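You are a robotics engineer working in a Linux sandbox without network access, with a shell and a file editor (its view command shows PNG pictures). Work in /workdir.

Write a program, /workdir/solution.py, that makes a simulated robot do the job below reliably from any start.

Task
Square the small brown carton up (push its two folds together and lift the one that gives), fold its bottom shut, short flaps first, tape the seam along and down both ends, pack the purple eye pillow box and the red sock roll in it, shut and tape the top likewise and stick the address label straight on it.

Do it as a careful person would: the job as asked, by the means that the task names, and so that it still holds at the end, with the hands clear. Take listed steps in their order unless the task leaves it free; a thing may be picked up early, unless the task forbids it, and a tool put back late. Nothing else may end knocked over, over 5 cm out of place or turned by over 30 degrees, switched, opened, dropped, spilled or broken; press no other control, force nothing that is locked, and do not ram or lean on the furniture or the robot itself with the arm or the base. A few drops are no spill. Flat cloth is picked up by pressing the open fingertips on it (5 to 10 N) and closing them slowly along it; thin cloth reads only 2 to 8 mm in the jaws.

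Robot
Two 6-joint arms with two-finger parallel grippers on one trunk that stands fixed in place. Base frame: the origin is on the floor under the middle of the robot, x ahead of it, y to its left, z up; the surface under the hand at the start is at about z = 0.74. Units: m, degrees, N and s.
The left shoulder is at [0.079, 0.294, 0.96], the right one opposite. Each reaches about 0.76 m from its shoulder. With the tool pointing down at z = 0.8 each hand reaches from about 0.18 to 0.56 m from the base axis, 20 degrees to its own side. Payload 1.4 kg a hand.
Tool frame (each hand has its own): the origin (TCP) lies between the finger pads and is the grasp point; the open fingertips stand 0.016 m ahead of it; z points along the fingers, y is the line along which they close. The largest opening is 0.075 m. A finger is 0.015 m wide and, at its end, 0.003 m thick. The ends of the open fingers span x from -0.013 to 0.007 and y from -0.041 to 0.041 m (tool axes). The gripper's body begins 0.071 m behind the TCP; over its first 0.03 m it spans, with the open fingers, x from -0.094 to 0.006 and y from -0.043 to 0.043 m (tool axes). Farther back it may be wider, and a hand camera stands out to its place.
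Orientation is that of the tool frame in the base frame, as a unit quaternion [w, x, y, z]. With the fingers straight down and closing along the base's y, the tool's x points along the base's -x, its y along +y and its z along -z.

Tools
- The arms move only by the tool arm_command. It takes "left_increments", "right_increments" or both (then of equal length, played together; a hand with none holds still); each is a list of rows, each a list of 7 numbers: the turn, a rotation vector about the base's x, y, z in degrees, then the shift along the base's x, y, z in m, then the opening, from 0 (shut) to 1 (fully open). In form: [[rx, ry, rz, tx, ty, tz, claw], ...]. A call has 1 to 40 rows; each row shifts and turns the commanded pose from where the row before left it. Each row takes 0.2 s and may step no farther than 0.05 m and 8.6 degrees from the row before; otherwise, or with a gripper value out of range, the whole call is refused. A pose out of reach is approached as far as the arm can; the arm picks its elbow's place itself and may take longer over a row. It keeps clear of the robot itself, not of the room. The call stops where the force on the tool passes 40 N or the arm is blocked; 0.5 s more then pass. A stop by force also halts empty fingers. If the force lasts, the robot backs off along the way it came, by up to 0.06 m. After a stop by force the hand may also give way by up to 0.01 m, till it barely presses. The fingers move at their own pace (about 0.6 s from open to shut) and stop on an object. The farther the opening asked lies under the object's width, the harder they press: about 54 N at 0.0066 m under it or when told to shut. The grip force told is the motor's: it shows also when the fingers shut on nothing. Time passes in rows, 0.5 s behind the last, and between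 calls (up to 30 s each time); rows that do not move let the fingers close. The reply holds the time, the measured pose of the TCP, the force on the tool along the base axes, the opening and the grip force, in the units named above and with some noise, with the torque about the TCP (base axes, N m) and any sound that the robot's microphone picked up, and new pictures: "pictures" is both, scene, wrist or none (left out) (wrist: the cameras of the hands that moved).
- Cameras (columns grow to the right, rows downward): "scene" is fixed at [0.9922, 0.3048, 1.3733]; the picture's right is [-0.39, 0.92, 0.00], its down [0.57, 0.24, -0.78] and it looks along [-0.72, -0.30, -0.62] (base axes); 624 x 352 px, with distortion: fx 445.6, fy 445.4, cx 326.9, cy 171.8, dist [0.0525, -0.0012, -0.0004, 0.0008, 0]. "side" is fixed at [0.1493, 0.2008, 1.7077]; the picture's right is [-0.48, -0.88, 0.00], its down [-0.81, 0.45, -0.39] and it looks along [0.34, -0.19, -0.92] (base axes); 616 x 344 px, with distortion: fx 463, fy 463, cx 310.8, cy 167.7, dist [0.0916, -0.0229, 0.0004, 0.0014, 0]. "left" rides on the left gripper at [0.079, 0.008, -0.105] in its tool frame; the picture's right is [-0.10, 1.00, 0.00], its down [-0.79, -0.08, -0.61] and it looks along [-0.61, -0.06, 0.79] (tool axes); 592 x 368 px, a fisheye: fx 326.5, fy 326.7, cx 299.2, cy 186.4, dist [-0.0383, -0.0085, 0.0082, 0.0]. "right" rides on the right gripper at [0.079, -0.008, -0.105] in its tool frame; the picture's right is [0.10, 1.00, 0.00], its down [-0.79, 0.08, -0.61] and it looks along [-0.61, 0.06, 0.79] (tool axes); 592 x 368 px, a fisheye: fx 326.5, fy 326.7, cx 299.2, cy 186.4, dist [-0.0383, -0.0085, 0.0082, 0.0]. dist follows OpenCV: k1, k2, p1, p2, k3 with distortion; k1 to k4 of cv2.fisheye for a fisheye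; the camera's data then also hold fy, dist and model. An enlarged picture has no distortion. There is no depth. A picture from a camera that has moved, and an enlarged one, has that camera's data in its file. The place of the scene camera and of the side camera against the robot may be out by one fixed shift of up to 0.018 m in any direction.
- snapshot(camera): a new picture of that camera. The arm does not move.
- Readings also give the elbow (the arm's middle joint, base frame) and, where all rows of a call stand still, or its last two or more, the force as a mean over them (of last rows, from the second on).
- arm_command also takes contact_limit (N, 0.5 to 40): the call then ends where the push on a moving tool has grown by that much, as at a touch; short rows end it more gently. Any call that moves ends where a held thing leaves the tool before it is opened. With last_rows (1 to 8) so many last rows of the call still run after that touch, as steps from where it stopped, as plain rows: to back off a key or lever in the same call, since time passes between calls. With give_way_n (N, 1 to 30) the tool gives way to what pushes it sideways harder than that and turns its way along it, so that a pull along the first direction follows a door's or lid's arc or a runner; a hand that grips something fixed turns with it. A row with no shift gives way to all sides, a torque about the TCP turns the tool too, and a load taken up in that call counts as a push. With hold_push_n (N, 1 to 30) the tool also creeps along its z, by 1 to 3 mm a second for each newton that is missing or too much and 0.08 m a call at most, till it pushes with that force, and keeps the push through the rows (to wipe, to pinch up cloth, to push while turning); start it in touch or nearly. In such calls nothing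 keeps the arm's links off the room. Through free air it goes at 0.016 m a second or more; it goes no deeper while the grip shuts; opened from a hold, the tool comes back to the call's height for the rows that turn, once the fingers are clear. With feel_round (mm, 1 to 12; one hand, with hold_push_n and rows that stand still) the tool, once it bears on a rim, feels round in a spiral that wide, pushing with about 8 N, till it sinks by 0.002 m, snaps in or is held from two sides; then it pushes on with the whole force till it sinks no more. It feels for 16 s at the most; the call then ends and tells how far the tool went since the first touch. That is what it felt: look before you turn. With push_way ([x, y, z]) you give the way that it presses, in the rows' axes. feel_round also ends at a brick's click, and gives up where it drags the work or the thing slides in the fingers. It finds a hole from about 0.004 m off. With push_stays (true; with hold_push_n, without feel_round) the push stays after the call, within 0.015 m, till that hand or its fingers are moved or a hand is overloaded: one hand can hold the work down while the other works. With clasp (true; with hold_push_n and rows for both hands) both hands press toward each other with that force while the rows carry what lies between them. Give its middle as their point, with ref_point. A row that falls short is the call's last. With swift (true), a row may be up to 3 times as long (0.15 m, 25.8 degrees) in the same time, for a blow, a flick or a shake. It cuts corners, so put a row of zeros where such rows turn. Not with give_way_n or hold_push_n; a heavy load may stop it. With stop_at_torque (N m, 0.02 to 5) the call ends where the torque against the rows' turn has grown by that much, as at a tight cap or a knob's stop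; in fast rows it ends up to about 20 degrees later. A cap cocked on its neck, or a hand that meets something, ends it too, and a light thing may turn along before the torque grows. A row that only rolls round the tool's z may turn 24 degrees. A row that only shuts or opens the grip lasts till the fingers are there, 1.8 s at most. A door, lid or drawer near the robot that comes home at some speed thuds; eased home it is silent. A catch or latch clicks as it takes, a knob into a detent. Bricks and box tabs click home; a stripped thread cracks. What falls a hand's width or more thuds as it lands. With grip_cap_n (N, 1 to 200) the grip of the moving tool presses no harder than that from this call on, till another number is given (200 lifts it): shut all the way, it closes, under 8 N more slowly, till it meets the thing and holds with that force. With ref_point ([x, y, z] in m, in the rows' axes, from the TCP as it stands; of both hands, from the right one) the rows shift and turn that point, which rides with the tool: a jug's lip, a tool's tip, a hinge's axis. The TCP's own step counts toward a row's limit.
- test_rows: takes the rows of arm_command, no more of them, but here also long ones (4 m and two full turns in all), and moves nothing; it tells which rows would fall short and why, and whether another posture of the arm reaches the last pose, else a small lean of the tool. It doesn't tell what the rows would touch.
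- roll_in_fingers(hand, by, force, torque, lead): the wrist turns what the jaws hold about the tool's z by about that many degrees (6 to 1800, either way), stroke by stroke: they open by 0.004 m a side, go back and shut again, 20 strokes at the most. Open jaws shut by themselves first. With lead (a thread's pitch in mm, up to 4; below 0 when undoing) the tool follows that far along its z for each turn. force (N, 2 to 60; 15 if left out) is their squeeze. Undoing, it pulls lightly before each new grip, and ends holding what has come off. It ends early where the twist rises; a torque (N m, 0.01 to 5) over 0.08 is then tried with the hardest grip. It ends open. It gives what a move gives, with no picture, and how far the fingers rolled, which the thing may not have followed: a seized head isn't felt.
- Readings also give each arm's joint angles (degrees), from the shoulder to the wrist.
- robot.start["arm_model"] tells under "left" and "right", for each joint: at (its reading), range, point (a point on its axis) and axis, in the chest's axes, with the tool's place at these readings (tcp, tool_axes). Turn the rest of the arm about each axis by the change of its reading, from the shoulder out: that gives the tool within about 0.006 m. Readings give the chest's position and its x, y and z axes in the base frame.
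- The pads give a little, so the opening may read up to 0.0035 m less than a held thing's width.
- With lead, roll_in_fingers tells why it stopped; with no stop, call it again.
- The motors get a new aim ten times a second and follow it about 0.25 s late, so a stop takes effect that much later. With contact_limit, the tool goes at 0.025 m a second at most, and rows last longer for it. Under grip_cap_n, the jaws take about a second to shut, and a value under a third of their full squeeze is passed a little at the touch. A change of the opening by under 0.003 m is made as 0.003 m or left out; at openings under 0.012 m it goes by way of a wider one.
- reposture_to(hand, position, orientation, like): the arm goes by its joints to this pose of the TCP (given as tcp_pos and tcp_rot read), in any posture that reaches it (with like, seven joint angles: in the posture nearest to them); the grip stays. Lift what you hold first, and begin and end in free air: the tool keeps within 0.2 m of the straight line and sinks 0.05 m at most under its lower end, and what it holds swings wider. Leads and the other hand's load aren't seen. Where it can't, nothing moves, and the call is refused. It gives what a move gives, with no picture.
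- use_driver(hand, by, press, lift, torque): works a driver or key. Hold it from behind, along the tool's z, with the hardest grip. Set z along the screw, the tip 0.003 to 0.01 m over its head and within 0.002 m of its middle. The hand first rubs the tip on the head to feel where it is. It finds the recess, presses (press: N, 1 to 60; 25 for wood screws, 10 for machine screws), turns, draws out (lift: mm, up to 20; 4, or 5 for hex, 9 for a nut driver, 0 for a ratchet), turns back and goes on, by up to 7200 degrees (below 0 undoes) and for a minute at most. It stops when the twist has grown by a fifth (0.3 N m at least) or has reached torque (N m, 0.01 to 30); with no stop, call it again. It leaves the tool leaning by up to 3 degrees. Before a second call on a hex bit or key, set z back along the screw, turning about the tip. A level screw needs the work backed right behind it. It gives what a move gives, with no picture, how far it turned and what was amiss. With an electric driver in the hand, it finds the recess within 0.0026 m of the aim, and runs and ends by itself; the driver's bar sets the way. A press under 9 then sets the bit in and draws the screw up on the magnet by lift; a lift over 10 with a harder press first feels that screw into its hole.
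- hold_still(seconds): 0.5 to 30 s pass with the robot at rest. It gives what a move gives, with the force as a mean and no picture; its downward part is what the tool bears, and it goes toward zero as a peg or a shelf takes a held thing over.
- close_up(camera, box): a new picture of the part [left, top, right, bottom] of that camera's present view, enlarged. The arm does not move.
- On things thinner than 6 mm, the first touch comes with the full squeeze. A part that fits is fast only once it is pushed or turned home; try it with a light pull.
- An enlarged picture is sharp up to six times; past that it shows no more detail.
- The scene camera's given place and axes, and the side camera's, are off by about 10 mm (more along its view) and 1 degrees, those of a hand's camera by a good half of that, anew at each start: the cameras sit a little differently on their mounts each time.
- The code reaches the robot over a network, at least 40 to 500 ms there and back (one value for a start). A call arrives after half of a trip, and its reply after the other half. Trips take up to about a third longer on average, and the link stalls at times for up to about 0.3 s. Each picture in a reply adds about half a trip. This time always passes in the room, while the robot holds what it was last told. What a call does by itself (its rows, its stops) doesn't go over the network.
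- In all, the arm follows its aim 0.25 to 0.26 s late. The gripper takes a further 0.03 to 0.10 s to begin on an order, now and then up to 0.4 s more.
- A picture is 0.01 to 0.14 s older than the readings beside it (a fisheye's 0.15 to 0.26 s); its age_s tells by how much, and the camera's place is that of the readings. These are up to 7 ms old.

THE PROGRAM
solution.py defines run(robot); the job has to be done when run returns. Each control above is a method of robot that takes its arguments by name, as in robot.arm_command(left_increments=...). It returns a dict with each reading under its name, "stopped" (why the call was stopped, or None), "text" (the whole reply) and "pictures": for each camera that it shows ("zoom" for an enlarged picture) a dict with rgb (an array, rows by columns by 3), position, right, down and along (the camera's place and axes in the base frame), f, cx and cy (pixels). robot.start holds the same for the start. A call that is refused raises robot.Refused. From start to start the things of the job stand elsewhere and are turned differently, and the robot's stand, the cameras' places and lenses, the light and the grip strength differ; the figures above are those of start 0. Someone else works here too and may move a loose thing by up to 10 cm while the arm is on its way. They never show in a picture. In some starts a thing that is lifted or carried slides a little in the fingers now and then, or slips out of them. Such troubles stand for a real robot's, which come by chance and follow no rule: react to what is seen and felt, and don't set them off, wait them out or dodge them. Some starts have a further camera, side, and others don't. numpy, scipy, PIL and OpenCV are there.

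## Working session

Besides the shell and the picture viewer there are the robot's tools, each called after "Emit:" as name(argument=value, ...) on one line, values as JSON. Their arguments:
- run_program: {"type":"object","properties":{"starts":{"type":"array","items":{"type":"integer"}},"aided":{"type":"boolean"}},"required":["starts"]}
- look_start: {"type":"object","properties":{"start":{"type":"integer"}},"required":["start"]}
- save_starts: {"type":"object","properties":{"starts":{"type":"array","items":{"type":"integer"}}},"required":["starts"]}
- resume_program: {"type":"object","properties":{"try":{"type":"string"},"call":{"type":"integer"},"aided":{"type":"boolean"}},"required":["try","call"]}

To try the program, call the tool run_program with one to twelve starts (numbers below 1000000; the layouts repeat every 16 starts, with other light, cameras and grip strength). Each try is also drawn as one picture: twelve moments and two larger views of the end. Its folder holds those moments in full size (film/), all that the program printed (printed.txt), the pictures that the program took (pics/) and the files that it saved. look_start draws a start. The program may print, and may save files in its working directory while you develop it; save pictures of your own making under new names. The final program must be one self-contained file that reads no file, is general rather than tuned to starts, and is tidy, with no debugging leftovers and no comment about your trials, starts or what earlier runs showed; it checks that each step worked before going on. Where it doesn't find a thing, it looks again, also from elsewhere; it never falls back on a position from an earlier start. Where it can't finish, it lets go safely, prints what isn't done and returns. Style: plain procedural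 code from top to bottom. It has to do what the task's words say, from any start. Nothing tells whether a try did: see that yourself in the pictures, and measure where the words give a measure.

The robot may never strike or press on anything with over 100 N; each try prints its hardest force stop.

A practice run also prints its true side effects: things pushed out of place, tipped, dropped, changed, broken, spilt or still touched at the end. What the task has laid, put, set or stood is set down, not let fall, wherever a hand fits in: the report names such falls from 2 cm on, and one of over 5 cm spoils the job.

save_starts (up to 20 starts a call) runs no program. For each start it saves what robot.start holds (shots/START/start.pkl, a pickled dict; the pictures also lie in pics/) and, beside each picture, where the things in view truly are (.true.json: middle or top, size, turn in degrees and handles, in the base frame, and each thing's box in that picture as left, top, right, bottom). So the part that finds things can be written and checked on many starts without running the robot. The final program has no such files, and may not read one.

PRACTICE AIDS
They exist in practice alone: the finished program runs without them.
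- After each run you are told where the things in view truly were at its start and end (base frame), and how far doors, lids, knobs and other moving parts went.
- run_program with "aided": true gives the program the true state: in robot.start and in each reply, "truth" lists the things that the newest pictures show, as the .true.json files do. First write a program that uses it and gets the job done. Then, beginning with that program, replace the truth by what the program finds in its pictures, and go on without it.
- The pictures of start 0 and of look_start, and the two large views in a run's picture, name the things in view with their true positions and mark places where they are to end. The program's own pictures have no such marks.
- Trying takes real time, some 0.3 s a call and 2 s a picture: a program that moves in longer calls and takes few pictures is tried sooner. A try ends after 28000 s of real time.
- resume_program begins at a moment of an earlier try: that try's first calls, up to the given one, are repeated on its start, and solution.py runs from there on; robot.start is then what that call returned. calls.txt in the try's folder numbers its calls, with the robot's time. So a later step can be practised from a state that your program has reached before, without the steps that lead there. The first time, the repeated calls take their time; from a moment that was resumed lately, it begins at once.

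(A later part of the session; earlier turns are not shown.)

Emit:
run_program(starts=[17,18,19,21,23,24,25,26], aided=true)

```text
start 17: the program ran to its end; ended at 108 s after 51 calls; force stops 0; side effects: none; picture: runs/072_start17/film.png
truly, at the start (base frame, m): small brown carton middle [0.478, -0.006, 0.742], turned -100.0 degrees; purple eye pillow box middle [0.428, 0.217, 0.758], turned 174.0 degrees; small brown carton inside top [0.434, 0.002, 0.818], turned -100.0 degrees; red sock roll middle [0.425, -0.303, 0.76], turned -84.0 degrees; address label middle [0.576, 0.331, 0.815], turned -94.0 degrees; small brown carton back bottom flap middle [0.364, -0.138, 0.751], turned to 0.0 degrees (shut 90.0, open 0.0); small brown carton right bottom flap middle [0.362, -0.173, 0.744], turned to -0.0 degrees (shut 90.0, open 0.0); small brown carton front bottom flap middle [0.391, 0.01, 0.742], turned to 0.0 degrees (shut 90.0, open 0.0); small brown carton back wall middle [0.452, -0.154, 0.751], turned to 178.0 degrees (shut 90.0, open 0.0); small brown carton left bottom flap middle [0.401, 0.043, 0.748], turned to 0.0 degrees (shut 90.0, open 0.0); small brown carton left wall middle [0.484, 0.028, 0.748], turned to 2.0 degrees (shut 90.0, open 0.0); small brown carton back top flap middle [0.539, -0.169, 0.751], turned to 0.0 degrees (shut 90.0, open 0.0); small brown carton right top flap middle [0.529, -0.203, 0.744], turned to -0.0 degrees (shut 90.0, open 0.0); small brown carton front top flap middle [0.566, -0.022, 0.742], turned to 0.0 degrees (shut 90.0, open 0.0); small brown carton left top flap middle [0.568, 0.013, 0.748], turned to 0.0 degrees (shut 90.0, open 0.0); label feeder middle [0.602, 0.329, 0.777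], turned -94.0 degrees
truly, at the end (base frame, m): small brown carton middle [0.478, -0.006, 0.742], turned -100.0 degrees; purple eye pillow box middle [0.428, 0.217, 0.758], turned 174.0 degrees; small brown carton inside top [0.434, 0.002, 0.818], turned -100.0 degrees; red sock roll middle [0.425, -0.303, 0.76], turned -84.0 degrees; address label middle [0.576, 0.331, 0.815], turned -94.0 degrees; label feeder middle [0.602, 0.329, 0.777], turned -94.0 degrees; red tape gun middle [0.627, -0.451, 0.769], turned 5.0 degrees; small brown carton right top flap middle [0.529, -0.203, 0.744], turned to -0.0 degrees (shut 90.0, open 0.0); small brown carton right wall middle [0.445, -0.188, 0.744], turned to 2.0 degrees (shut 90.0, open 0.0); small brown carton back top flap middle [0.539, -0.169, 0.751], turned to 0.0 degrees (shut 90.0, open 0.0); small brown carton back wall middle [0.452, -0.154, 0.751], turned to 178.0 degrees (shut 90.0, open 0.0); small brown carton left wall middle [0.484, 0.028, 0.748], turned to 2.0 degrees (shut 90.0, open 0.0); small brown carton left bottom flap middle [0.401, 0.043, 0.748], turned to 0.0 degrees (shut 90.0, open 0.0); small brown carton right bottom flap middle [0.362, -0.173, 0.744], turned to -0.0 degrees (shut 90.0, open 0.0); small brown carton left top flap middle [0.568, 0.013, 0.748], turned to 0.0 degrees (shut 90.0, open 0.0); small brown carton back bottom flap middle [0.364, -0.138, 0.751], turned to 0.0 degrees (shut 90.0, open 0.0)
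truly, parts that move: small brown carton back bottom flap turns from 90 (shut) to 0 (open) degrees: 0 at the start, 0 to 0 on the way, 0 at the end; small brown carton right bottom flap turns from 90 (shut) to 0 (open) degrees: -0 at the start, -0 to -0 on the way, -0 at the end; small brown carton front bottom flap turns from 90 (shut) to 0 (open) degrees: 0 at the start, 0 to 0 on the way, 0 at the end; small brown carton back wall turns from 90 (shut) to 0 (open) degrees: 178 at the start, 178 to 178 on the way, 178 at the end; small brown carton left bottom flap turns from 90 (shut) to 0 (open) degrees: 0 at the start, 0 to 0 on the way, 0 at the end; small brown carton left wall turns from 90 (shut) to 0 (open) degrees: 2 at the start, 2 to 2 on the way, 2 at the end; small brown carton back top flap turns from 90 (shut) to 0 (open) degrees: 0 at the start, 0 to 0 on the way, 0 at the end; small brown carton right top flap turns from 90 (shut) to 0 (open) degrees: -0 at the start, -0 to -0 on the way, -0 at the end

start 18: the program ran to its end; ended at 103 s after 50 calls; force stops 0; side effects: none; picture: runs/072_start18/film.png
truly, at the start (base frame, m): small brown carton middle [0.379, 0.129, 0.742], turned -89.0 degrees; purple eye pillow box middle [0.356, 0.341, 0.758], turned 92.0 degrees; small brown carton inside top [0.334, 0.128, 0.818], turned -89.0 degrees; red sock roll middle [0.371, -0.178, 0.76], turned -87.0 degrees; address label middle [0.5, 0.439, 0.815], turned -105.0 degrees; small brown carton back bottom flap middle [0.292, -0.022, 0.751], turned to 0.0 degrees (shut 90.0, open 0.0); small brown carton back wall middle [0.381, -0.021, 0.751], turned to 178.0 degrees (shut 90.0, open 0.0); small brown carton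 front bottom flap middle [0.29, 0.128, 0.742], turned to 0.0 degrees (shut 90.0, open 0.0); label feeder middle [0.525, 0.432, 0.777], turned -105.0 degrees; small brown carton left bottom flap middle [0.294, 0.163, 0.748], turned to 0.0 degrees (shut 90.0, open 0.0); small brown carton left wall middle [0.379, 0.164, 0.748], turned to 2.0 degrees (shut 90.0, open 0.0); small brown carton back top flap middle [0.469, -0.02, 0.751], turned to 0.0 degrees (shut 90.0, open 0.0); small brown carton front top flap middle [0.468, 0.13, 0.742], turned to 0.0 degrees (shut 90.0, open 0.0); small brown carton left top flap middle [0.464, 0.165, 0.748], turned to 0.0 degrees (shut 90.0, open 0.0)
truly, at the end (base frame, m): small brown carton middle [0.379, 0.129, 0.742], turned -89.0 degrees; purple eye pillow box middle [0.356, 0.341, 0.758], turned 92.0 degrees; small brown carton inside top [0.334, 0.128, 0.818], turned -89.0 degrees; red sock roll middle [0.371, -0.178, 0.76], turned -87.0 degrees; address label middle [0.5, 0.439, 0.815], turned -105.0 degrees; label feeder middle [0.525, 0.432, 0.777], turned -105.0 degrees; red tape gun middle [0.567, -0.306, 0.769], turned 6.0 degrees; small brown carton left top flap middle [0.464, 0.165, 0.748], turned to 0.0 degrees (shut 90.0, open 0.0); small brown carton right top flap middle [0.466, -0.055, 0.744], turned to -0.0 degrees (shut 90.0, open 0.0); small brown carton left wall middle [0.379, 0.164, 0.748], turned to 2.0 degrees (shut 90.0, open 0.0); small brown carton right wall middle [0.381, -0.056, 0.744], turned to 2.0 degrees (shut 90.0, open 0.0); small brown carton front top flap middle [0.468, 0.13, 0.742], turned to 0.0 degrees (shut 90.0, open 0.0); small brown carton back top flap middle [0.469, -0.02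, 0.751], turned to 0.0 degrees (shut 90.0, open 0.0); small brown carton back wall middle [0.381, -0.021, 0.751], turned to 178.0 degrees (shut 90.0, open 0.0); small brown carton left bottom flap middle [0.294, 0.163, 0.748], turned to 0.0 degrees (shut 90.0, open 0.0); small brown carton right bottom flap middle [0.296, -0.057, 0.744], turned to -0.0 degrees (shut 90.0, open 0.0)
truly, parts that move: small brown carton back bottom flap turns from 90 (shut) to 0 (open) degrees: 0 at the start, 0 to 0 on the way, 0 at the end; small brown carton back wall turns from 90 (shut) to 0 (open) degrees: 178 at the start, 178 to 178 on the way, 178 at the end; small brown carton front bottom flap turns from 90 (shut) to 0 (open) degrees: 0 at the start, 0 to 0 on the way, 0 at the end; small brown carton left bottom flap turns from 90 (shut) to 0 (open) degrees: 0 at the start, 0 to 0 on the way, 0 at the end; small brown carton left wall turns from 90 (shut) to 0 (open) degrees: 2 at the start, 2 to 2 on the way, 2 at the end; small brown carton back top flap turns from 90 (shut) to 0 (open) degrees: 0 at the start, 0 to 0 on the way, 0 at the end; small brown carton front top flap turns from 90 (shut) to 0 (open) degrees: 0 at the start, 0 to 0 on the way, 0 at the end; small brown carton left top flap turns from 90 (shut) to 0 (open) degrees: 0 at the start, 0 to 0 on the way, 0 at the end

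start 19: the program ran to its end; ended at 106 s after 51 calls; force stops 0; side effects: none; picture: runs/072_start19/film.png
truly, at the start (base frame, m): purple eye pillow box middle [0.367, 0.347, 0.758], turned -47.0 degrees; small brown carton inside top [0.387, 0.155, 0.818], turned -114.0 degrees; red sock roll middle [0.464, -0.202, 0.76], turned -94.0 degrees; address label middle [0.542, 0.448, 0.815], turned -113.0 degrees; small brown carton back bottom flap middle [0.285, 0.036, 0.751], turned to 0.0 degrees (shut 90.0, open 0.0); small brown carton back wall middle [0.367, 0.0, 0.751], turned to 178.0 degrees (shut 90.0, open 0.0); small brown carton left bottom flap middle [0.364, 0.203, 0.748], turned to 0.0 degrees (shut 90.0, open 0.0); small brown carton front bottom flap middle [0.346, 0.173, 0.742], turned to 0.0 degrees (shut 90.0, open 0.0); small brown carton back top flap middle [0.448, -0.036, 0.751], turned to 0.0 degrees (shut 90.0, open 0.0); small brown carton left wall middle [0.442, 0.169, 0.748], turned to 2.0 degrees (shut 90.0, open 0.0); small brown carton front top flap middle [0.509, 0.101, 0.742], turned to 0.0 degrees (shut 90.0, open 0.0); small brown carton left top flap middle [0.519, 0.134, 0.748], turned to 0.0 degrees (shut 90.0, open 0.0); label feeder middle [0.566, 0.438, 0.777], turned -113.0 degrees
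truly, at the end (base frame, m): small brown carton middle [0.428, 0.137, 0.742], turned -114.0 degrees; purple eye pillow box middle [0.367, 0.347, 0.758], turned -47.0 degrees; small brown carton inside top [0.387, 0.155, 0.818], turned -114.0 degrees; red sock roll middle [0.464, -0.202, 0.76], turned -94.0 degrees; address label middle [0.542, 0.448, 0.815], turned -113.0 degrees; label feeder middle [0.566, 0.438, 0.777], turned -113.0 degrees; red tape gun middle [0.494, -0.374, 0.769], turned 5.0 degrees; small brown carton left bottom flap middle [0.364, 0.203, 0.748], turned to 0.0 degrees (shut 90.0, open 0.0); small brown carton left wall middle [0.442, 0.169, 0.748], turned to 2.0 degrees (shut 90.0, open 0.0); small brown carton left top flap middle [0.519, 0.134, 0.748], turned to 0.0 degrees (shut 90.0, open 0.0); small brown carton front bottom flap middle [0.346, 0.173, 0.742], turned to 0.0 degrees (shut 90.0, open 0.0); small brown carton right top flap middle [0.43, -0.067, 0.744], turned to -0.0 degrees (shut 90.0, open 0.0); small brown carton front top flap middle [0.509, 0.101, 0.742], turned to 0.0 degrees (shut 90.0, open 0.0); small brown carton back top flap middle [0.448, -0.036, 0.751], turned to 0.0 degrees (shut 90.0, open 0.0); small brown carton right wall middle [0.352, -0.033, 0.744], turned to 2.0 degrees (shut 90.0, open 0.0); carton leaflet middle [0.736, 0.117, 0.873], turned -92.0 degrees
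truly, parts that move: small brown carton back bottom flap turns from 90 (shut) to 0 (open) degrees: 0 at the start, 0 to 0 on the way, 0 at the end; small brown carton back wall turns from 90 (shut) to 0 (open) degrees: 178 at the start, 178 to 178 on the way, 178 at the end; small brown carton left bottom flap turns from 90 (shut) to 0 (open) degrees: 0 at the start, 0 to 0 on the way, 0 at the end; small brown carton front bottom flap turns from 90 (shut) to 0 (open) degrees: 0 at the start, 0 to 0 on the way, 0 at the end; small brown carton back top flap turns from 90 (shut) to 0 (open) degrees: 0 at the start, 0 to 0 on the way, 0 at the end; small brown carton left wall turns from 90 (shut) to 0 (open) degrees: 2 at the start, 2 to 2 on the way, 2 at the end; small brown carton front top flap turns from 90 (shut) to 0 (open) degrees: 0 at the start, 0 to 0 on the way, 0 at the end; small brown carton left top flap turns from 90 (shut) to 0 (open) degrees: 0 at the start, 0 to 0 on the way, 0 at the end

start 21: the program ran to its end; ended at 111 s after 51 calls; force stops 0; side effects: none; picture: runs/072_start21/film.png
truly, at the start (base frame, m): purple eye pillow box middle [0.43, 0.283, 0.758], turned -179.0 degrees; small brown carton inside top [0.442, 0.085, 0.818], turned -99.0 degrees; red sock roll middle [0.439, -0.248, 0.76], turned -108.0 degrees; address label middle [0.526, 0.343, 0.815], turned -80.0 degrees; small brown carton back bottom flap middle [0.375, -0.057, 0.751], turned to 0.0 degrees (shut 90.0, open 0.0); small brown carton back wall middle [0.463, -0.07, 0.751], turned to 178.0 degrees (shut 90.0, open 0.0); small brown carton front bottom flap middle [0.398, 0.092, 0.742], turned to 0.0 degrees (shut 90.0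, open 0.0); small brown carton left bottom flap middle [0.407, 0.126, 0.748], turned to 0.0 degrees (shut 90.0, open 0.0); small brown carton back top flap middle [0.551, -0.084, 0.751], turned to 0.0 degrees (shut 90.0, open 0.0); small brown carton left wall middle [0.491, 0.113, 0.748], turned to 2.0 degrees (shut 90.0, open 0.0); small brown carton front top flap middle [0.574, 0.064, 0.742], turned to 0.0 degrees (shut 90.0, open 0.0); small brown carton left top flap middle [0.575, 0.1, 0.748], turned to 0.0 degrees (shut 90.0, open 0.0); label feeder middle [0.552, 0.348, 0.777], turned -80.0 degrees
truly, at the end (base frame, m): small brown carton middle [0.486, 0.078, 0.742], turned -99.0 degrees; purple eye pillow box middle [0.43, 0.283, 0.758], turned -179.0 degrees; small brown carton inside top [0.442, 0.085, 0.818], turned -99.0 degrees; red sock roll middle [0.439, -0.248, 0.76], turned -108.0 degrees; address label middle [0.526, 0.343, 0.815], turned -80.0 degrees; label feeder middle [0.552, 0.348, 0.777], turned -80.0 degrees; red tape gun middle [0.625, -0.429, 0.769], turned 8.0 degrees; small brown carton left bottom flap middle [0.407, 0.126, 0.748], turned to 0.0 degrees (shut 90.0, open 0.0); small brown carton left wall middle [0.491, 0.113, 0.748], turned to 2.0 degrees (shut 90.0, open 0.0); small brown carton front bottom flap middle [0.398, 0.092, 0.742], turned to 0.0 degrees (shut 90.0, open 0.0); small brown carton left top flap middle [0.575, 0.1, 0.748], turned to 0.0 degrees (shut 90.0, open 0.0); small brown carton right top flap middle [0.542, -0.118, 0.744], turned to -0.0 degrees (shut 90.0, open 0.0); small brown carton front top flap middle [0.574, 0.064, 0.742], turned to 0.0 degrees (shut 90.0, open 0.0); small brown carton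 back top flap middle [0.551, -0.084, 0.751], turned to 0.0 degrees (shut 90.0, open 0.0); small brown carton back wall middle [0.463, -0.07, 0.751], turned to 178.0 degrees (shut 90.0, open 0.0); small brown carton back bottom flap middle [0.375, -0.057, 0.751], turned to 0.0 degrees (shut 90.0, open 0.0)
truly, parts that move: small brown carton back bottom flap turns from 90 (shut) to 0 (open) degrees: 0 at the start, 0 to 0 on the way, 0 at the end; small brown carton back wall turns from 90 (shut) to 0 (open) degrees: 178 at the start, 178 to 178 on the way, 178 at the end; small brown carton front bottom flap turns from 90 (shut) to 0 (open) degrees: 0 at the start, 0 to 0 on the way, 0 at the end; small brown carton left bottom flap turns from 90 (shut) to 0 (open) degrees: 0 at the start, 0 to 0 on the way, 0 at the end; small brown carton back top flap turns from 90 (shut) to 0 (open) degrees: 0 at the start, 0 to 0 on the way, 0 at the end; small brown carton left wall turns from 90 (shut) to 0 (open) degrees: 2 at the start, 2 to 2 on the way, 2 at the end; small brown carton front top flap turns from 90 (shut) to 0 (open) degrees: 0 at the start, 0 to 0 on the way, 0 at the end; small brown carton left top flap turns from 90 (shut) to 0 (open) degrees: 0 at the start, 0 to 0 on the way, 0 at the end

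start 23: the program crashed; ended at 104 s after 44 calls; force stops 0; side effects: none; picture: runs/072_start23/film.png
truly, at the start (base frame, m): small brown carton middle [0.549, 0.174, 0.742], turned -109.0 degrees; purple eye pillow box middle [0.538, 0.474, 0.758], turned 68.0 degrees; small brown carton inside top [0.507, 0.189, 0.818], turned -109.0 degrees; red sock roll middle [0.504, -0.164, 0.76], turned -109.0 degrees; address label middle [0.683, 0.474, 0.815], turned -86.0 degrees; small brown carton right bottom flap middle [0.408, 0.028, 0.744], turned to -0.0 degrees (shut 90.0, open 0.0); small brown carton back bottom flap middle [0.416, 0.062, 0.751], turned to 0.0 degrees (shut 90.0, open 0.0); small brown carton back wall middle [0.499, 0.033, 0.751], turned to 178.0 degrees (shut 90.0, open 0.0); small brown carton left bottom flap middle [0.48, 0.236, 0.748], turned to 0.0 degrees (shut 90.0, open 0.0); small brown carton front bottom flap middle [0.465, 0.204, 0.742], turned to 0.0 degrees (shut 90.0, open 0.0); small brown carton back top flap middle [0.583, 0.004, 0.751], turned to 0.0 degrees (shut 90.0, open 0.0); small brown carton left wall middle [0.56, 0.208, 0.748], turned to 2.0 degrees (shut 90.0, open 0.0)
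truly, at the end (base frame, m): small brown carton middle [0.549, 0.174, 0.742], turned -109.0 degrees; purple eye pillow box middle [0.538, 0.474, 0.758], turned 68.0 degrees; small brown carton inside top [0.507, 0.189, 0.818], turned -109.0 degrees; red sock roll middle [0.504, -0.164, 0.76], turned -109.0 degrees; address label middle [0.683, 0.474, 0.815], turned -86.0 degrees; red tape gun middle [0.592, -0.334, 0.769], turned 6.0 degrees; label feeder middle [0.709, 0.476, 0.777], turned -86.0 degrees; small brown carton left bottom flap middle [0.48, 0.236, 0.748], turned to 0.0 degrees (shut 90.0, open 0.0); small brown carton front bottom flap middle [0.465, 0.204, 0.742], turned to 0.0 degrees (shut 90.0, open 0.0); small brown carton left wall middle [0.56, 0.208, 0.748], turned to 2.0 degrees (shut 90.0, open 0.0); small brown carton right top flap middle [0.568, -0.028, 0.744], turned to -0.0 degrees (shut 90.0, open 0.0); small brown carton right wall middle [0.488, 0.0, 0.744], turned to 2.0 degrees (shut 90.0, open 0.0); small brown carton back top flap middle [0.583, 0.004, 0.751], turned to 0.0 degrees (shut 90.0, open 0.0); small brown carton back wall middle [0.499, 0.033, 0.751], turned to 178.0 degrees (shut 90.0, open 0.0); small brown carton left top flap middle [0.641, 0.18, 0.748], turned to 0.0 degrees (shut 90.0, open 0.0); small brown carton right bottom flap middle [0.408, 0.028, 0.744], turned to -0.0 degrees (shut 90.0, open 0.0)
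truly, parts that move: small brown carton right bottom flap turns from 90 (shut) to 0 (open) degrees: -0 at the start, -0 to -0 on the way, -0 at the end; small brown carton back bottom flap turns from 90 (shut) to 0 (open) degrees: 0 at the start, 0 to 0 on the way, 0 at the end; small brown carton back wall turns from 90 (shut) to 0 (open) degrees: 178 at the start, 178 to 178 on the way, 178 at the end; small brown carton left bottom flap turns from 90 (shut) to 0 (open) degrees: 0 at the start, 0 to 0 on the way, 0 at the end; small brown carton front bottom flap turns from 90 (shut) to 0 (open) degrees: 0 at the start, 0 to 0 on the way, 0 at the end; small brown carton back top flap turns from 90 (shut) to 0 (open) degrees: 0 at the start, 0 to 0 on the way, 0 at the end; small brown carton left wall turns from 90 (shut) to 0 (open) degrees: 2 at the start, 2 to 2 on the way, 2 at the end; small brown carton right wall turns from 90 (shut) to 0 (open) degrees: 2 at the start, 2 to 2 on the way, 2 at the end
Traceback (most recent call last):
  File "solution.py", line 1802, in run
    S['truth']=list(S['known'].values()); views.append(watch(hand,vec(*truth(name)['centre']),0.26 if name!='tape gun' else 0.32,62))
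                                                       ~~~~~^^^^^^^^^^^^^^^^^^^^^^^^^^^^^^^^^^^^^^^^^^^^^^^^^^^^^^^^^^^^^^^^^^^^^^^^
  File "solution.py", line 698, in watch
    raise Trouble(f"the {hand} hand finds no place to look from")
<run_path>.Trouble: the left hand finds no place to look from

start 24: the program ran to its end; ended at 130 s after 51 calls; force stops 0; side effects: none; picture: runs/072_start24/film.png
truly, at the start (base frame, m): small brown carton middle [0.418, 0.062, 0.742], turned -82.0 degrees; purple eye pillow box middle [0.33, 0.273, 0.758], turned -22.0 degrees; small brown carton inside top [0.374, 0.056, 0.818], turned -82.0 degrees; red sock roll middle [0.334, -0.27, 0.76], turned 105.0 degrees; address label middle [0.482, 0.315, 0.815], turned -78.0 degrees; small brown carton back bottom flap middle [0.351, -0.099, 0.751], turned to 0.0 degrees (shut 90.0, open 0.0); small brown carton right bottom flap middle [0.36, -0.133, 0.744], turned to -0.0 degrees (shut 90.0, open 0.0); small brown carton left bottom flap middle [0.329, 0.085, 0.748], turned to 0.0 degrees (shut 90.0, open 0.0); small brown carton front bottom flap middle [0.33, 0.05, 0.742], turned to 0.0 degrees (shut 90.0, open 0.0); small brown carton left wall middle [0.413, 0.097, 0.748], turned to 2.0 degrees (shut 90.0, open 0.0); label feeder middle [0.508, 0.321, 0.777], turned -78.0 degrees; small brown carton back wall middle [0.439, -0.086, 0.751], turned to 178.0 degrees (shut 90.0, open 0.0); small brown carton right wall middle [0.444, -0.121, 0.744], turned to 2.0 degrees (shut 90.0, open 0.0); small brown carton left top flap middle [0.497, 0.109, 0.748], turned to 0.0 degrees (shut 90.0, open 0.0); small brown carton front top flap middle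 [0.506, 0.075, 0.742], turned to 0.0 degrees (shut 90.0, open 0.0); small brown carton back top flap middle [0.527, -0.073, 0.751], turned to 0.0 degrees (shut 90.0, open 0.0)
truly, at the end (base frame, m): small brown carton middle [0.418, 0.062, 0.742], turned -82.0 degrees; purple eye pillow box middle [0.33, 0.273, 0.758], turned -22.0 degrees; small brown carton inside top [0.374, 0.056, 0.818], turned -82.0 degrees; red sock roll middle [0.334, -0.27, 0.76], turned 105.0 degrees; address label middle [0.482, 0.315, 0.815], turned -78.0 degrees; label feeder middle [0.508, 0.321, 0.777], turned -78.0 degrees; red tape gun middle [0.435, -0.424, 0.769], turned 6.0 degrees; small brown carton left top flap middle [0.497, 0.109, 0.748], turned to 0.0 degrees (shut 90.0, open 0.0); small brown carton left wall middle [0.413, 0.097, 0.748], turned to 2.0 degrees (shut 90.0, open 0.0); small brown carton front top flap middle [0.506, 0.075, 0.742], turned to 0.0 degrees (shut 90.0, open 0.0); small brown carton left bottom flap middle [0.329, 0.085, 0.748], turned to 0.0 degrees (shut 90.0, open 0.0); small brown carton right bottom flap middle [0.36, -0.133, 0.744], turned to -0.0 degrees (shut 90.0, open 0.0); small brown carton front bottom flap middle [0.33, 0.05, 0.742], turned to 0.0 degrees (shut 90.0, open 0.0); small brown carton right wall middle [0.444, -0.121, 0.744], turned to 2.0 degrees (shut 90.0, open 0.0); small brown carton back bottom flap middle [0.351, -0.099, 0.751], turned to 0.0 degrees (shut 90.0, open 0.0); small brown carton back wall middle [0.439, -0.086, 0.751], turned to 178.0 degrees (shut 90.0, open 0.0)
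truly, parts that move: small brown carton back bottom flap turns from 90 (shut) to 0 (open) degrees: 0 at the start, 0 to 0 on the way, 0 at the end; small brown carton right bottom flap turns from 90 (shut) to 0 (open) degrees: -0 at the start, -0 to -0 on the way, -0 at the end; small brown carton left bottom flap turns from 90 (shut) to 0 (open) degrees: 0 at the start, 0 to 0 on the way, 0 at the end; small brown carton front bottom flap turns from 90 (shut) to 0 (open) degrees: 0 at the start, 0 to 0 on the way, 0 at the end; small brown carton left wall turns from 90 (shut) to 0 (open) degrees: 2 at the start, 2 to 2 on the way, 2 at the end; small brown carton back wall turns from 90 (shut) to 0 (open) degrees: 178 at the start, 178 to 178 on the way, 178 at the end; small brown carton right wall turns from 90 (shut) to 0 (open) degrees: 2 at the start, 2 to 2 on the way, 2 at the end; small brown carton left top flap turns from 90 (shut) to 0 (open) degrees: 0 at the start, 0 to 0 on the way, 0 at the end

start 25: the program ran to its end; ended at 112 s after 50 calls; force stops 0; side effects: none; picture: runs/072_start25/film.png
truly, at the start (base frame, m): small brown carton middle [0.366, 0.178, 0.742], turned -90.0 degrees; purple eye pillow box middle [0.371, 0.389, 0.758], turned 14.0 degrees; small brown carton inside top [0.322, 0.178, 0.818], turned -90.0 degrees; red sock roll middle [0.389, -0.138, 0.76], turned -99.0 degrees; address label middle [0.502, 0.436, 0.815], turned -90.0 degrees; small brown carton back bottom flap middle [0.277, 0.028, 0.751], turned to 0.0 degrees (shut 90.0, open 0.0); small brown carton back wall middle [0.366, 0.028, 0.751], turned to 178.0 degrees (shut 90.0, open 0.0); small brown carton front bottom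 flap middle [0.277, 0.178, 0.742], turned to 0.0 degrees (shut 90.0, open 0.0); small brown carton back top flap middle [0.454, 0.028, 0.751], turned to 0.0 degrees (shut 90.0, open 0.0); small brown carton left bottom flap middle [0.281, 0.213, 0.748], turned to 0.0 degrees (shut 90.0, open 0.0); small brown carton left wall middle [0.366, 0.213, 0.748], turned to 2.0 degrees (shut 90.0, open 0.0); small brown carton front top flap middle [0.455, 0.178, 0.742], turned to 0.0 degrees (shut 90.0, open 0.0); small brown carton left top flap middle [0.451, 0.213, 0.748], turned to 0.0 degrees (shut 90.0, open 0.0); label feeder middle [0.528, 0.436, 0.777], turned -90.0 degrees; red tape gun middle [0.483, -0.312, 0.769], turned 26.0 degrees
truly, at the end (base frame, m): small brown carton middle [0.366, 0.178, 0.742], turned -90.0 degrees; purple eye pillow box middle [0.371, 0.389, 0.758], turned 14.0 degrees; small brown carton inside top [0.322, 0.178, 0.818], turned -90.0 degrees; red sock roll middle [0.389, -0.138, 0.76], turned -99.0 degrees; address label middle [0.502, 0.436, 0.815], turned -90.0 degrees; label feeder middle [0.528, 0.436, 0.777], turned -90.0 degrees; red tape gun middle [0.483, -0.312, 0.769], turned 26.0 degrees; small brown carton left top flap middle [0.451, 0.213, 0.748], turned to 0.0 degrees (shut 90.0, open 0.0); small brown carton left wall middle [0.366, 0.213, 0.748], turned to 2.0 degrees (shut 90.0, open 0.0); small brown carton front top flap middle [0.455, 0.178, 0.742], turned to 0.0 degrees (shut 90.0, open 0.0); small brown carton left bottom flap middle [0.281, 0.213, 0.748], turned to 0.0 degrees (shut 90.0, open 0.0); small brown carton front bottom flap middle [0.277, 0.178, 0.742], turned to 0.0 degrees (shut 90.0, open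 0.0); carton leaflet middle [0.719, 0.204, 0.873], turned -92.0 degrees; small brown carton right top flap middle [0.45, -0.007, 0.744], turned to -0.0 degrees (shut 90.0, open 0.0); small brown carton right wall middle [0.366, -0.007, 0.744], turned to 2.0 degrees (shut 90.0, open 0.0); small brown carton right bottom flap middle [0.281, -0.007, 0.744], turned to -0.0 degrees (shut 90.0, open 0.0)
truly, parts that move: small brown carton back bottom flap turns from 90 (shut) to 0 (open) degrees: 0 at the start, 0 to 0 on the way, 0 at the end; small brown carton back wall turns from 90 (shut) to 0 (open) degrees: 178 at the start, 178 to 178 on the way, 178 at the end; small brown carton front bottom flap turns from 90 (shut) to 0 (open) degrees: 0 at the start, 0 to 0 on the way, 0 at the end; small brown carton back top flap turns from 90 (shut) to 0 (open) degrees: 0 at the start, 0 to 0 on the way, 0 at the end; small brown carton left bottom flap turns from 90 (shut) to 0 (open) degrees: 0 at the start, 0 to 0 on the way, 0 at the end; small brown carton left wall turns from 90 (shut) to 0 (open) degrees: 2 at the start, 2 to 2 on the way, 2 at the end; small brown carton front top flap turns from 90 (shut) to 0 (open) degrees: 0 at the start, 0 to 0 on the way, 0 at the end; small brown carton left top flap turns from 90 (shut) to 0 (open) degrees: 0 at the start, 0 to 0 on the way, 0 at the end

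start 26: the program ran to its end; ended at 91 s after 51 calls; force stops 0; side effects: none; picture: runs/072_start26/film.png
truly, at the start (base frame, m): small brown carton middle [0.404, 0.049, 0.742], turned -76.0 degrees; purple eye pillow box middle [0.333, 0.251, 0.758], turned 46.0 degrees; small brown carton inside top [0.361, 0.038, 0.818], turned -76.0 degrees; red sock roll middle [0.473, -0.276, 0.76], turned -69.0 degrees; address label middle [0.453, 0.282, 0.815], turned -86.0 degrees; small brown carton back bottom flap middle [0.353, -0.118, 0.751], turned to 0.0 degrees (shut 90.0, open 0.0); small brown carton back wall middle [0.44, -0.097, 0.751], turned to 178.0 degrees (shut 90.0, open 0.0); label feeder middle [0.479, 0.283, 0.777], turned -86.0 degrees; small brown carton front bottom flap middle [0.318, 0.028, 0.742], turned to 0.0 degrees (shut 90.0, open 0.0); small brown carton left wall middle [0.396, 0.083, 0.748], turned to 2.0 degrees (shut 90.0, open 0.0); small brown carton left bottom flap middle [0.313, 0.063, 0.748], turned to 0.0 degrees (shut 90.0, open 0.0); small brown carton left top flap middle [0.478, 0.103, 0.748], turned to 0.0 degrees (shut 90.0, open 0.0); small brown carton back top flap middle [0.526, -0.076, 0.751], turned to 0.0 degrees (shut 90.0, open 0.0); small brown carton front top flap middle [0.49, 0.07, 0.742], turned to 0.0 degrees (shut 90.0, open 0.0); carton leaflet middle [0.743, 0.002, 0.873], turned -94.0 degrees; red tape gun middle [0.532, -0.416, 0.769], turned 4.0 degrees
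truly, at the end (base frame, m): small brown carton middle [0.404, 0.049, 0.742], turned -76.0 degrees; purple eye pillow box middle [0.333, 0.251, 0.758], turned 46.0 degrees; small brown carton inside top [0.361, 0.038, 0.818], turned -76.0 degrees; red sock roll middle [0.473, -0.276, 0.76], turned -69.0 degrees; address label middle [0.453, 0.282, 0.815], turned -86.0 degrees; label feeder middle [0.479, 0.283, 0.777], turned -86.0 degrees; red tape gun middle [0.532, -0.416, 0.769], turned 4.0 degrees; small brown carton left top flap middle [0.478, 0.103, 0.748], turned to 0.0 degrees (shut 90.0, open 0.0); small brown carton left wall middle [0.396, 0.083, 0.748], turned to 2.0 degrees (shut 90.0, open 0.0); small brown carton front top flap middle [0.49, 0.07, 0.742], turned to 0.0 degrees (shut 90.0, open 0.0); small brown carton left bottom flap middle [0.313, 0.063, 0.748], turned to 0.0 degrees (shut 90.0, open 0.0); small brown carton right bottom flap middle [0.365, -0.151, 0.744], turned to -0.0 degrees (shut 90.0, open 0.0); small brown carton right wall middle [0.448, -0.131, 0.744], turned to 2.0 degrees (shut 90.0, open 0.0); small brown carton front bottom flap middle [0.318, 0.028, 0.742], turned to 0.0 degrees (shut 90.0, open 0.0); small brown carton back bottom flap middle [0.353, -0.118, 0.751], turned to 0.0 degrees (shut 90.0, open 0.0); small brown carton back wall middle [0.44, -0.097, 0.751], turned to 178.0 degrees (shut 90.0, open 0.0)
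truly, parts that move: small brown carton back bottom flap turns from 90 (shut) to 0 (open) degrees: 0 at the start, 0 to 0 on the way, 0 at the end; small brown carton back wall turns from 90 (shut) to 0 (open) degrees: 178 at the start, 178 to 178 on the way, 178 at the end; small brown carton front bottom flap turns from 90 (shut) to 0 (open) degrees: 0 at the start, 0 to 0 on the way, 0 at the end; small brown carton left wall turns from 90 (shut) to 0 (open) degrees: 2 at the start, 2 to 2 on the way, 2 at the end; small brown carton left bottom flap turns from 90 (shut) to 0 (open) degrees: 0 at the start, 0 to 0 on the way, 0 at the end; small brown carton left top flap turns from 90 (shut) to 0 (open) degrees: 0 at the start, 0 to 0 on the way, 0 at the end; small brown carton back top flap turns from 90 (shut) to 0 (open) degrees: 0 at the start, 0 to 0 on the way, 0 at the end; small brown carton front top flap turns from 90 (shut) to 0 (open) degrees: 0 at the start, 0 to 0 on the way, 0 at the end
```

```bash
cd /workdir; for d in $(ls -d runs/072_*); do echo $d; cut -c1-200 $d/log.txt | tail -6; done
```

```text
runs/072_start17
place [  0.4781  -0.0837 -10.2805] off [ 0.0131 -0.0036 -0.3084] mat [ 0.508 -0.064] [8, 8] 115
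STATE cal time 82.2
end 107.7 146
runs/072_start18
place [0.3814 0.0589 1.5826] off [0.0012 0.0049 0.9632] mat [0.444 0.092] [8, 8] 106
STATE cal time 76.3
end 102.9 136
runs/072_start19
place [  0.3933   0.0713 -23.6564] off [-0.0041  0.0027  0.2747] mat [0.44 0.04] [8, 8] 116
STATE cal time 82.9
end 105.3 145
runs/072_start21
place [ 0.4755  0.0111 -7.8057] off [0.0012 0.007  0.8934] mat [ 0.544 -0.004] [8, 8] 110
STATE cal time 79.4
end 110.5 146
runs/072_start23
place [  0.5264   0.0982 -19.8655] off [ 0.0027 -0.0056 -0.6484] mat [0.544 0.084] [8, 8] 114
STATE cal time 83.0
runs/072_start24
place [ 0.4309 -0.014   7.8089] off [ 0.0024 -0.0022 -0.2774] mat [ 0.444 -0.012] [8, 8] 122
STATE cal time 98.0
end 128.6 156
runs/072_start25
place [ 0.3602  0.1018 -0.1278] off [-0.0058 -0.0012 -0.1278] mat [0.44  0.088] [8, 8] 111
STATE cal time 81.6
end 111.2 144
runs/072_start26
place [ 0.4195 -0.0186 13.9414] off [-0.0027  0.0055  0.2051] mat [ 0.444 -0.004] [8, 8] 100
STATE cal time 69.4
end 91.2 129
```

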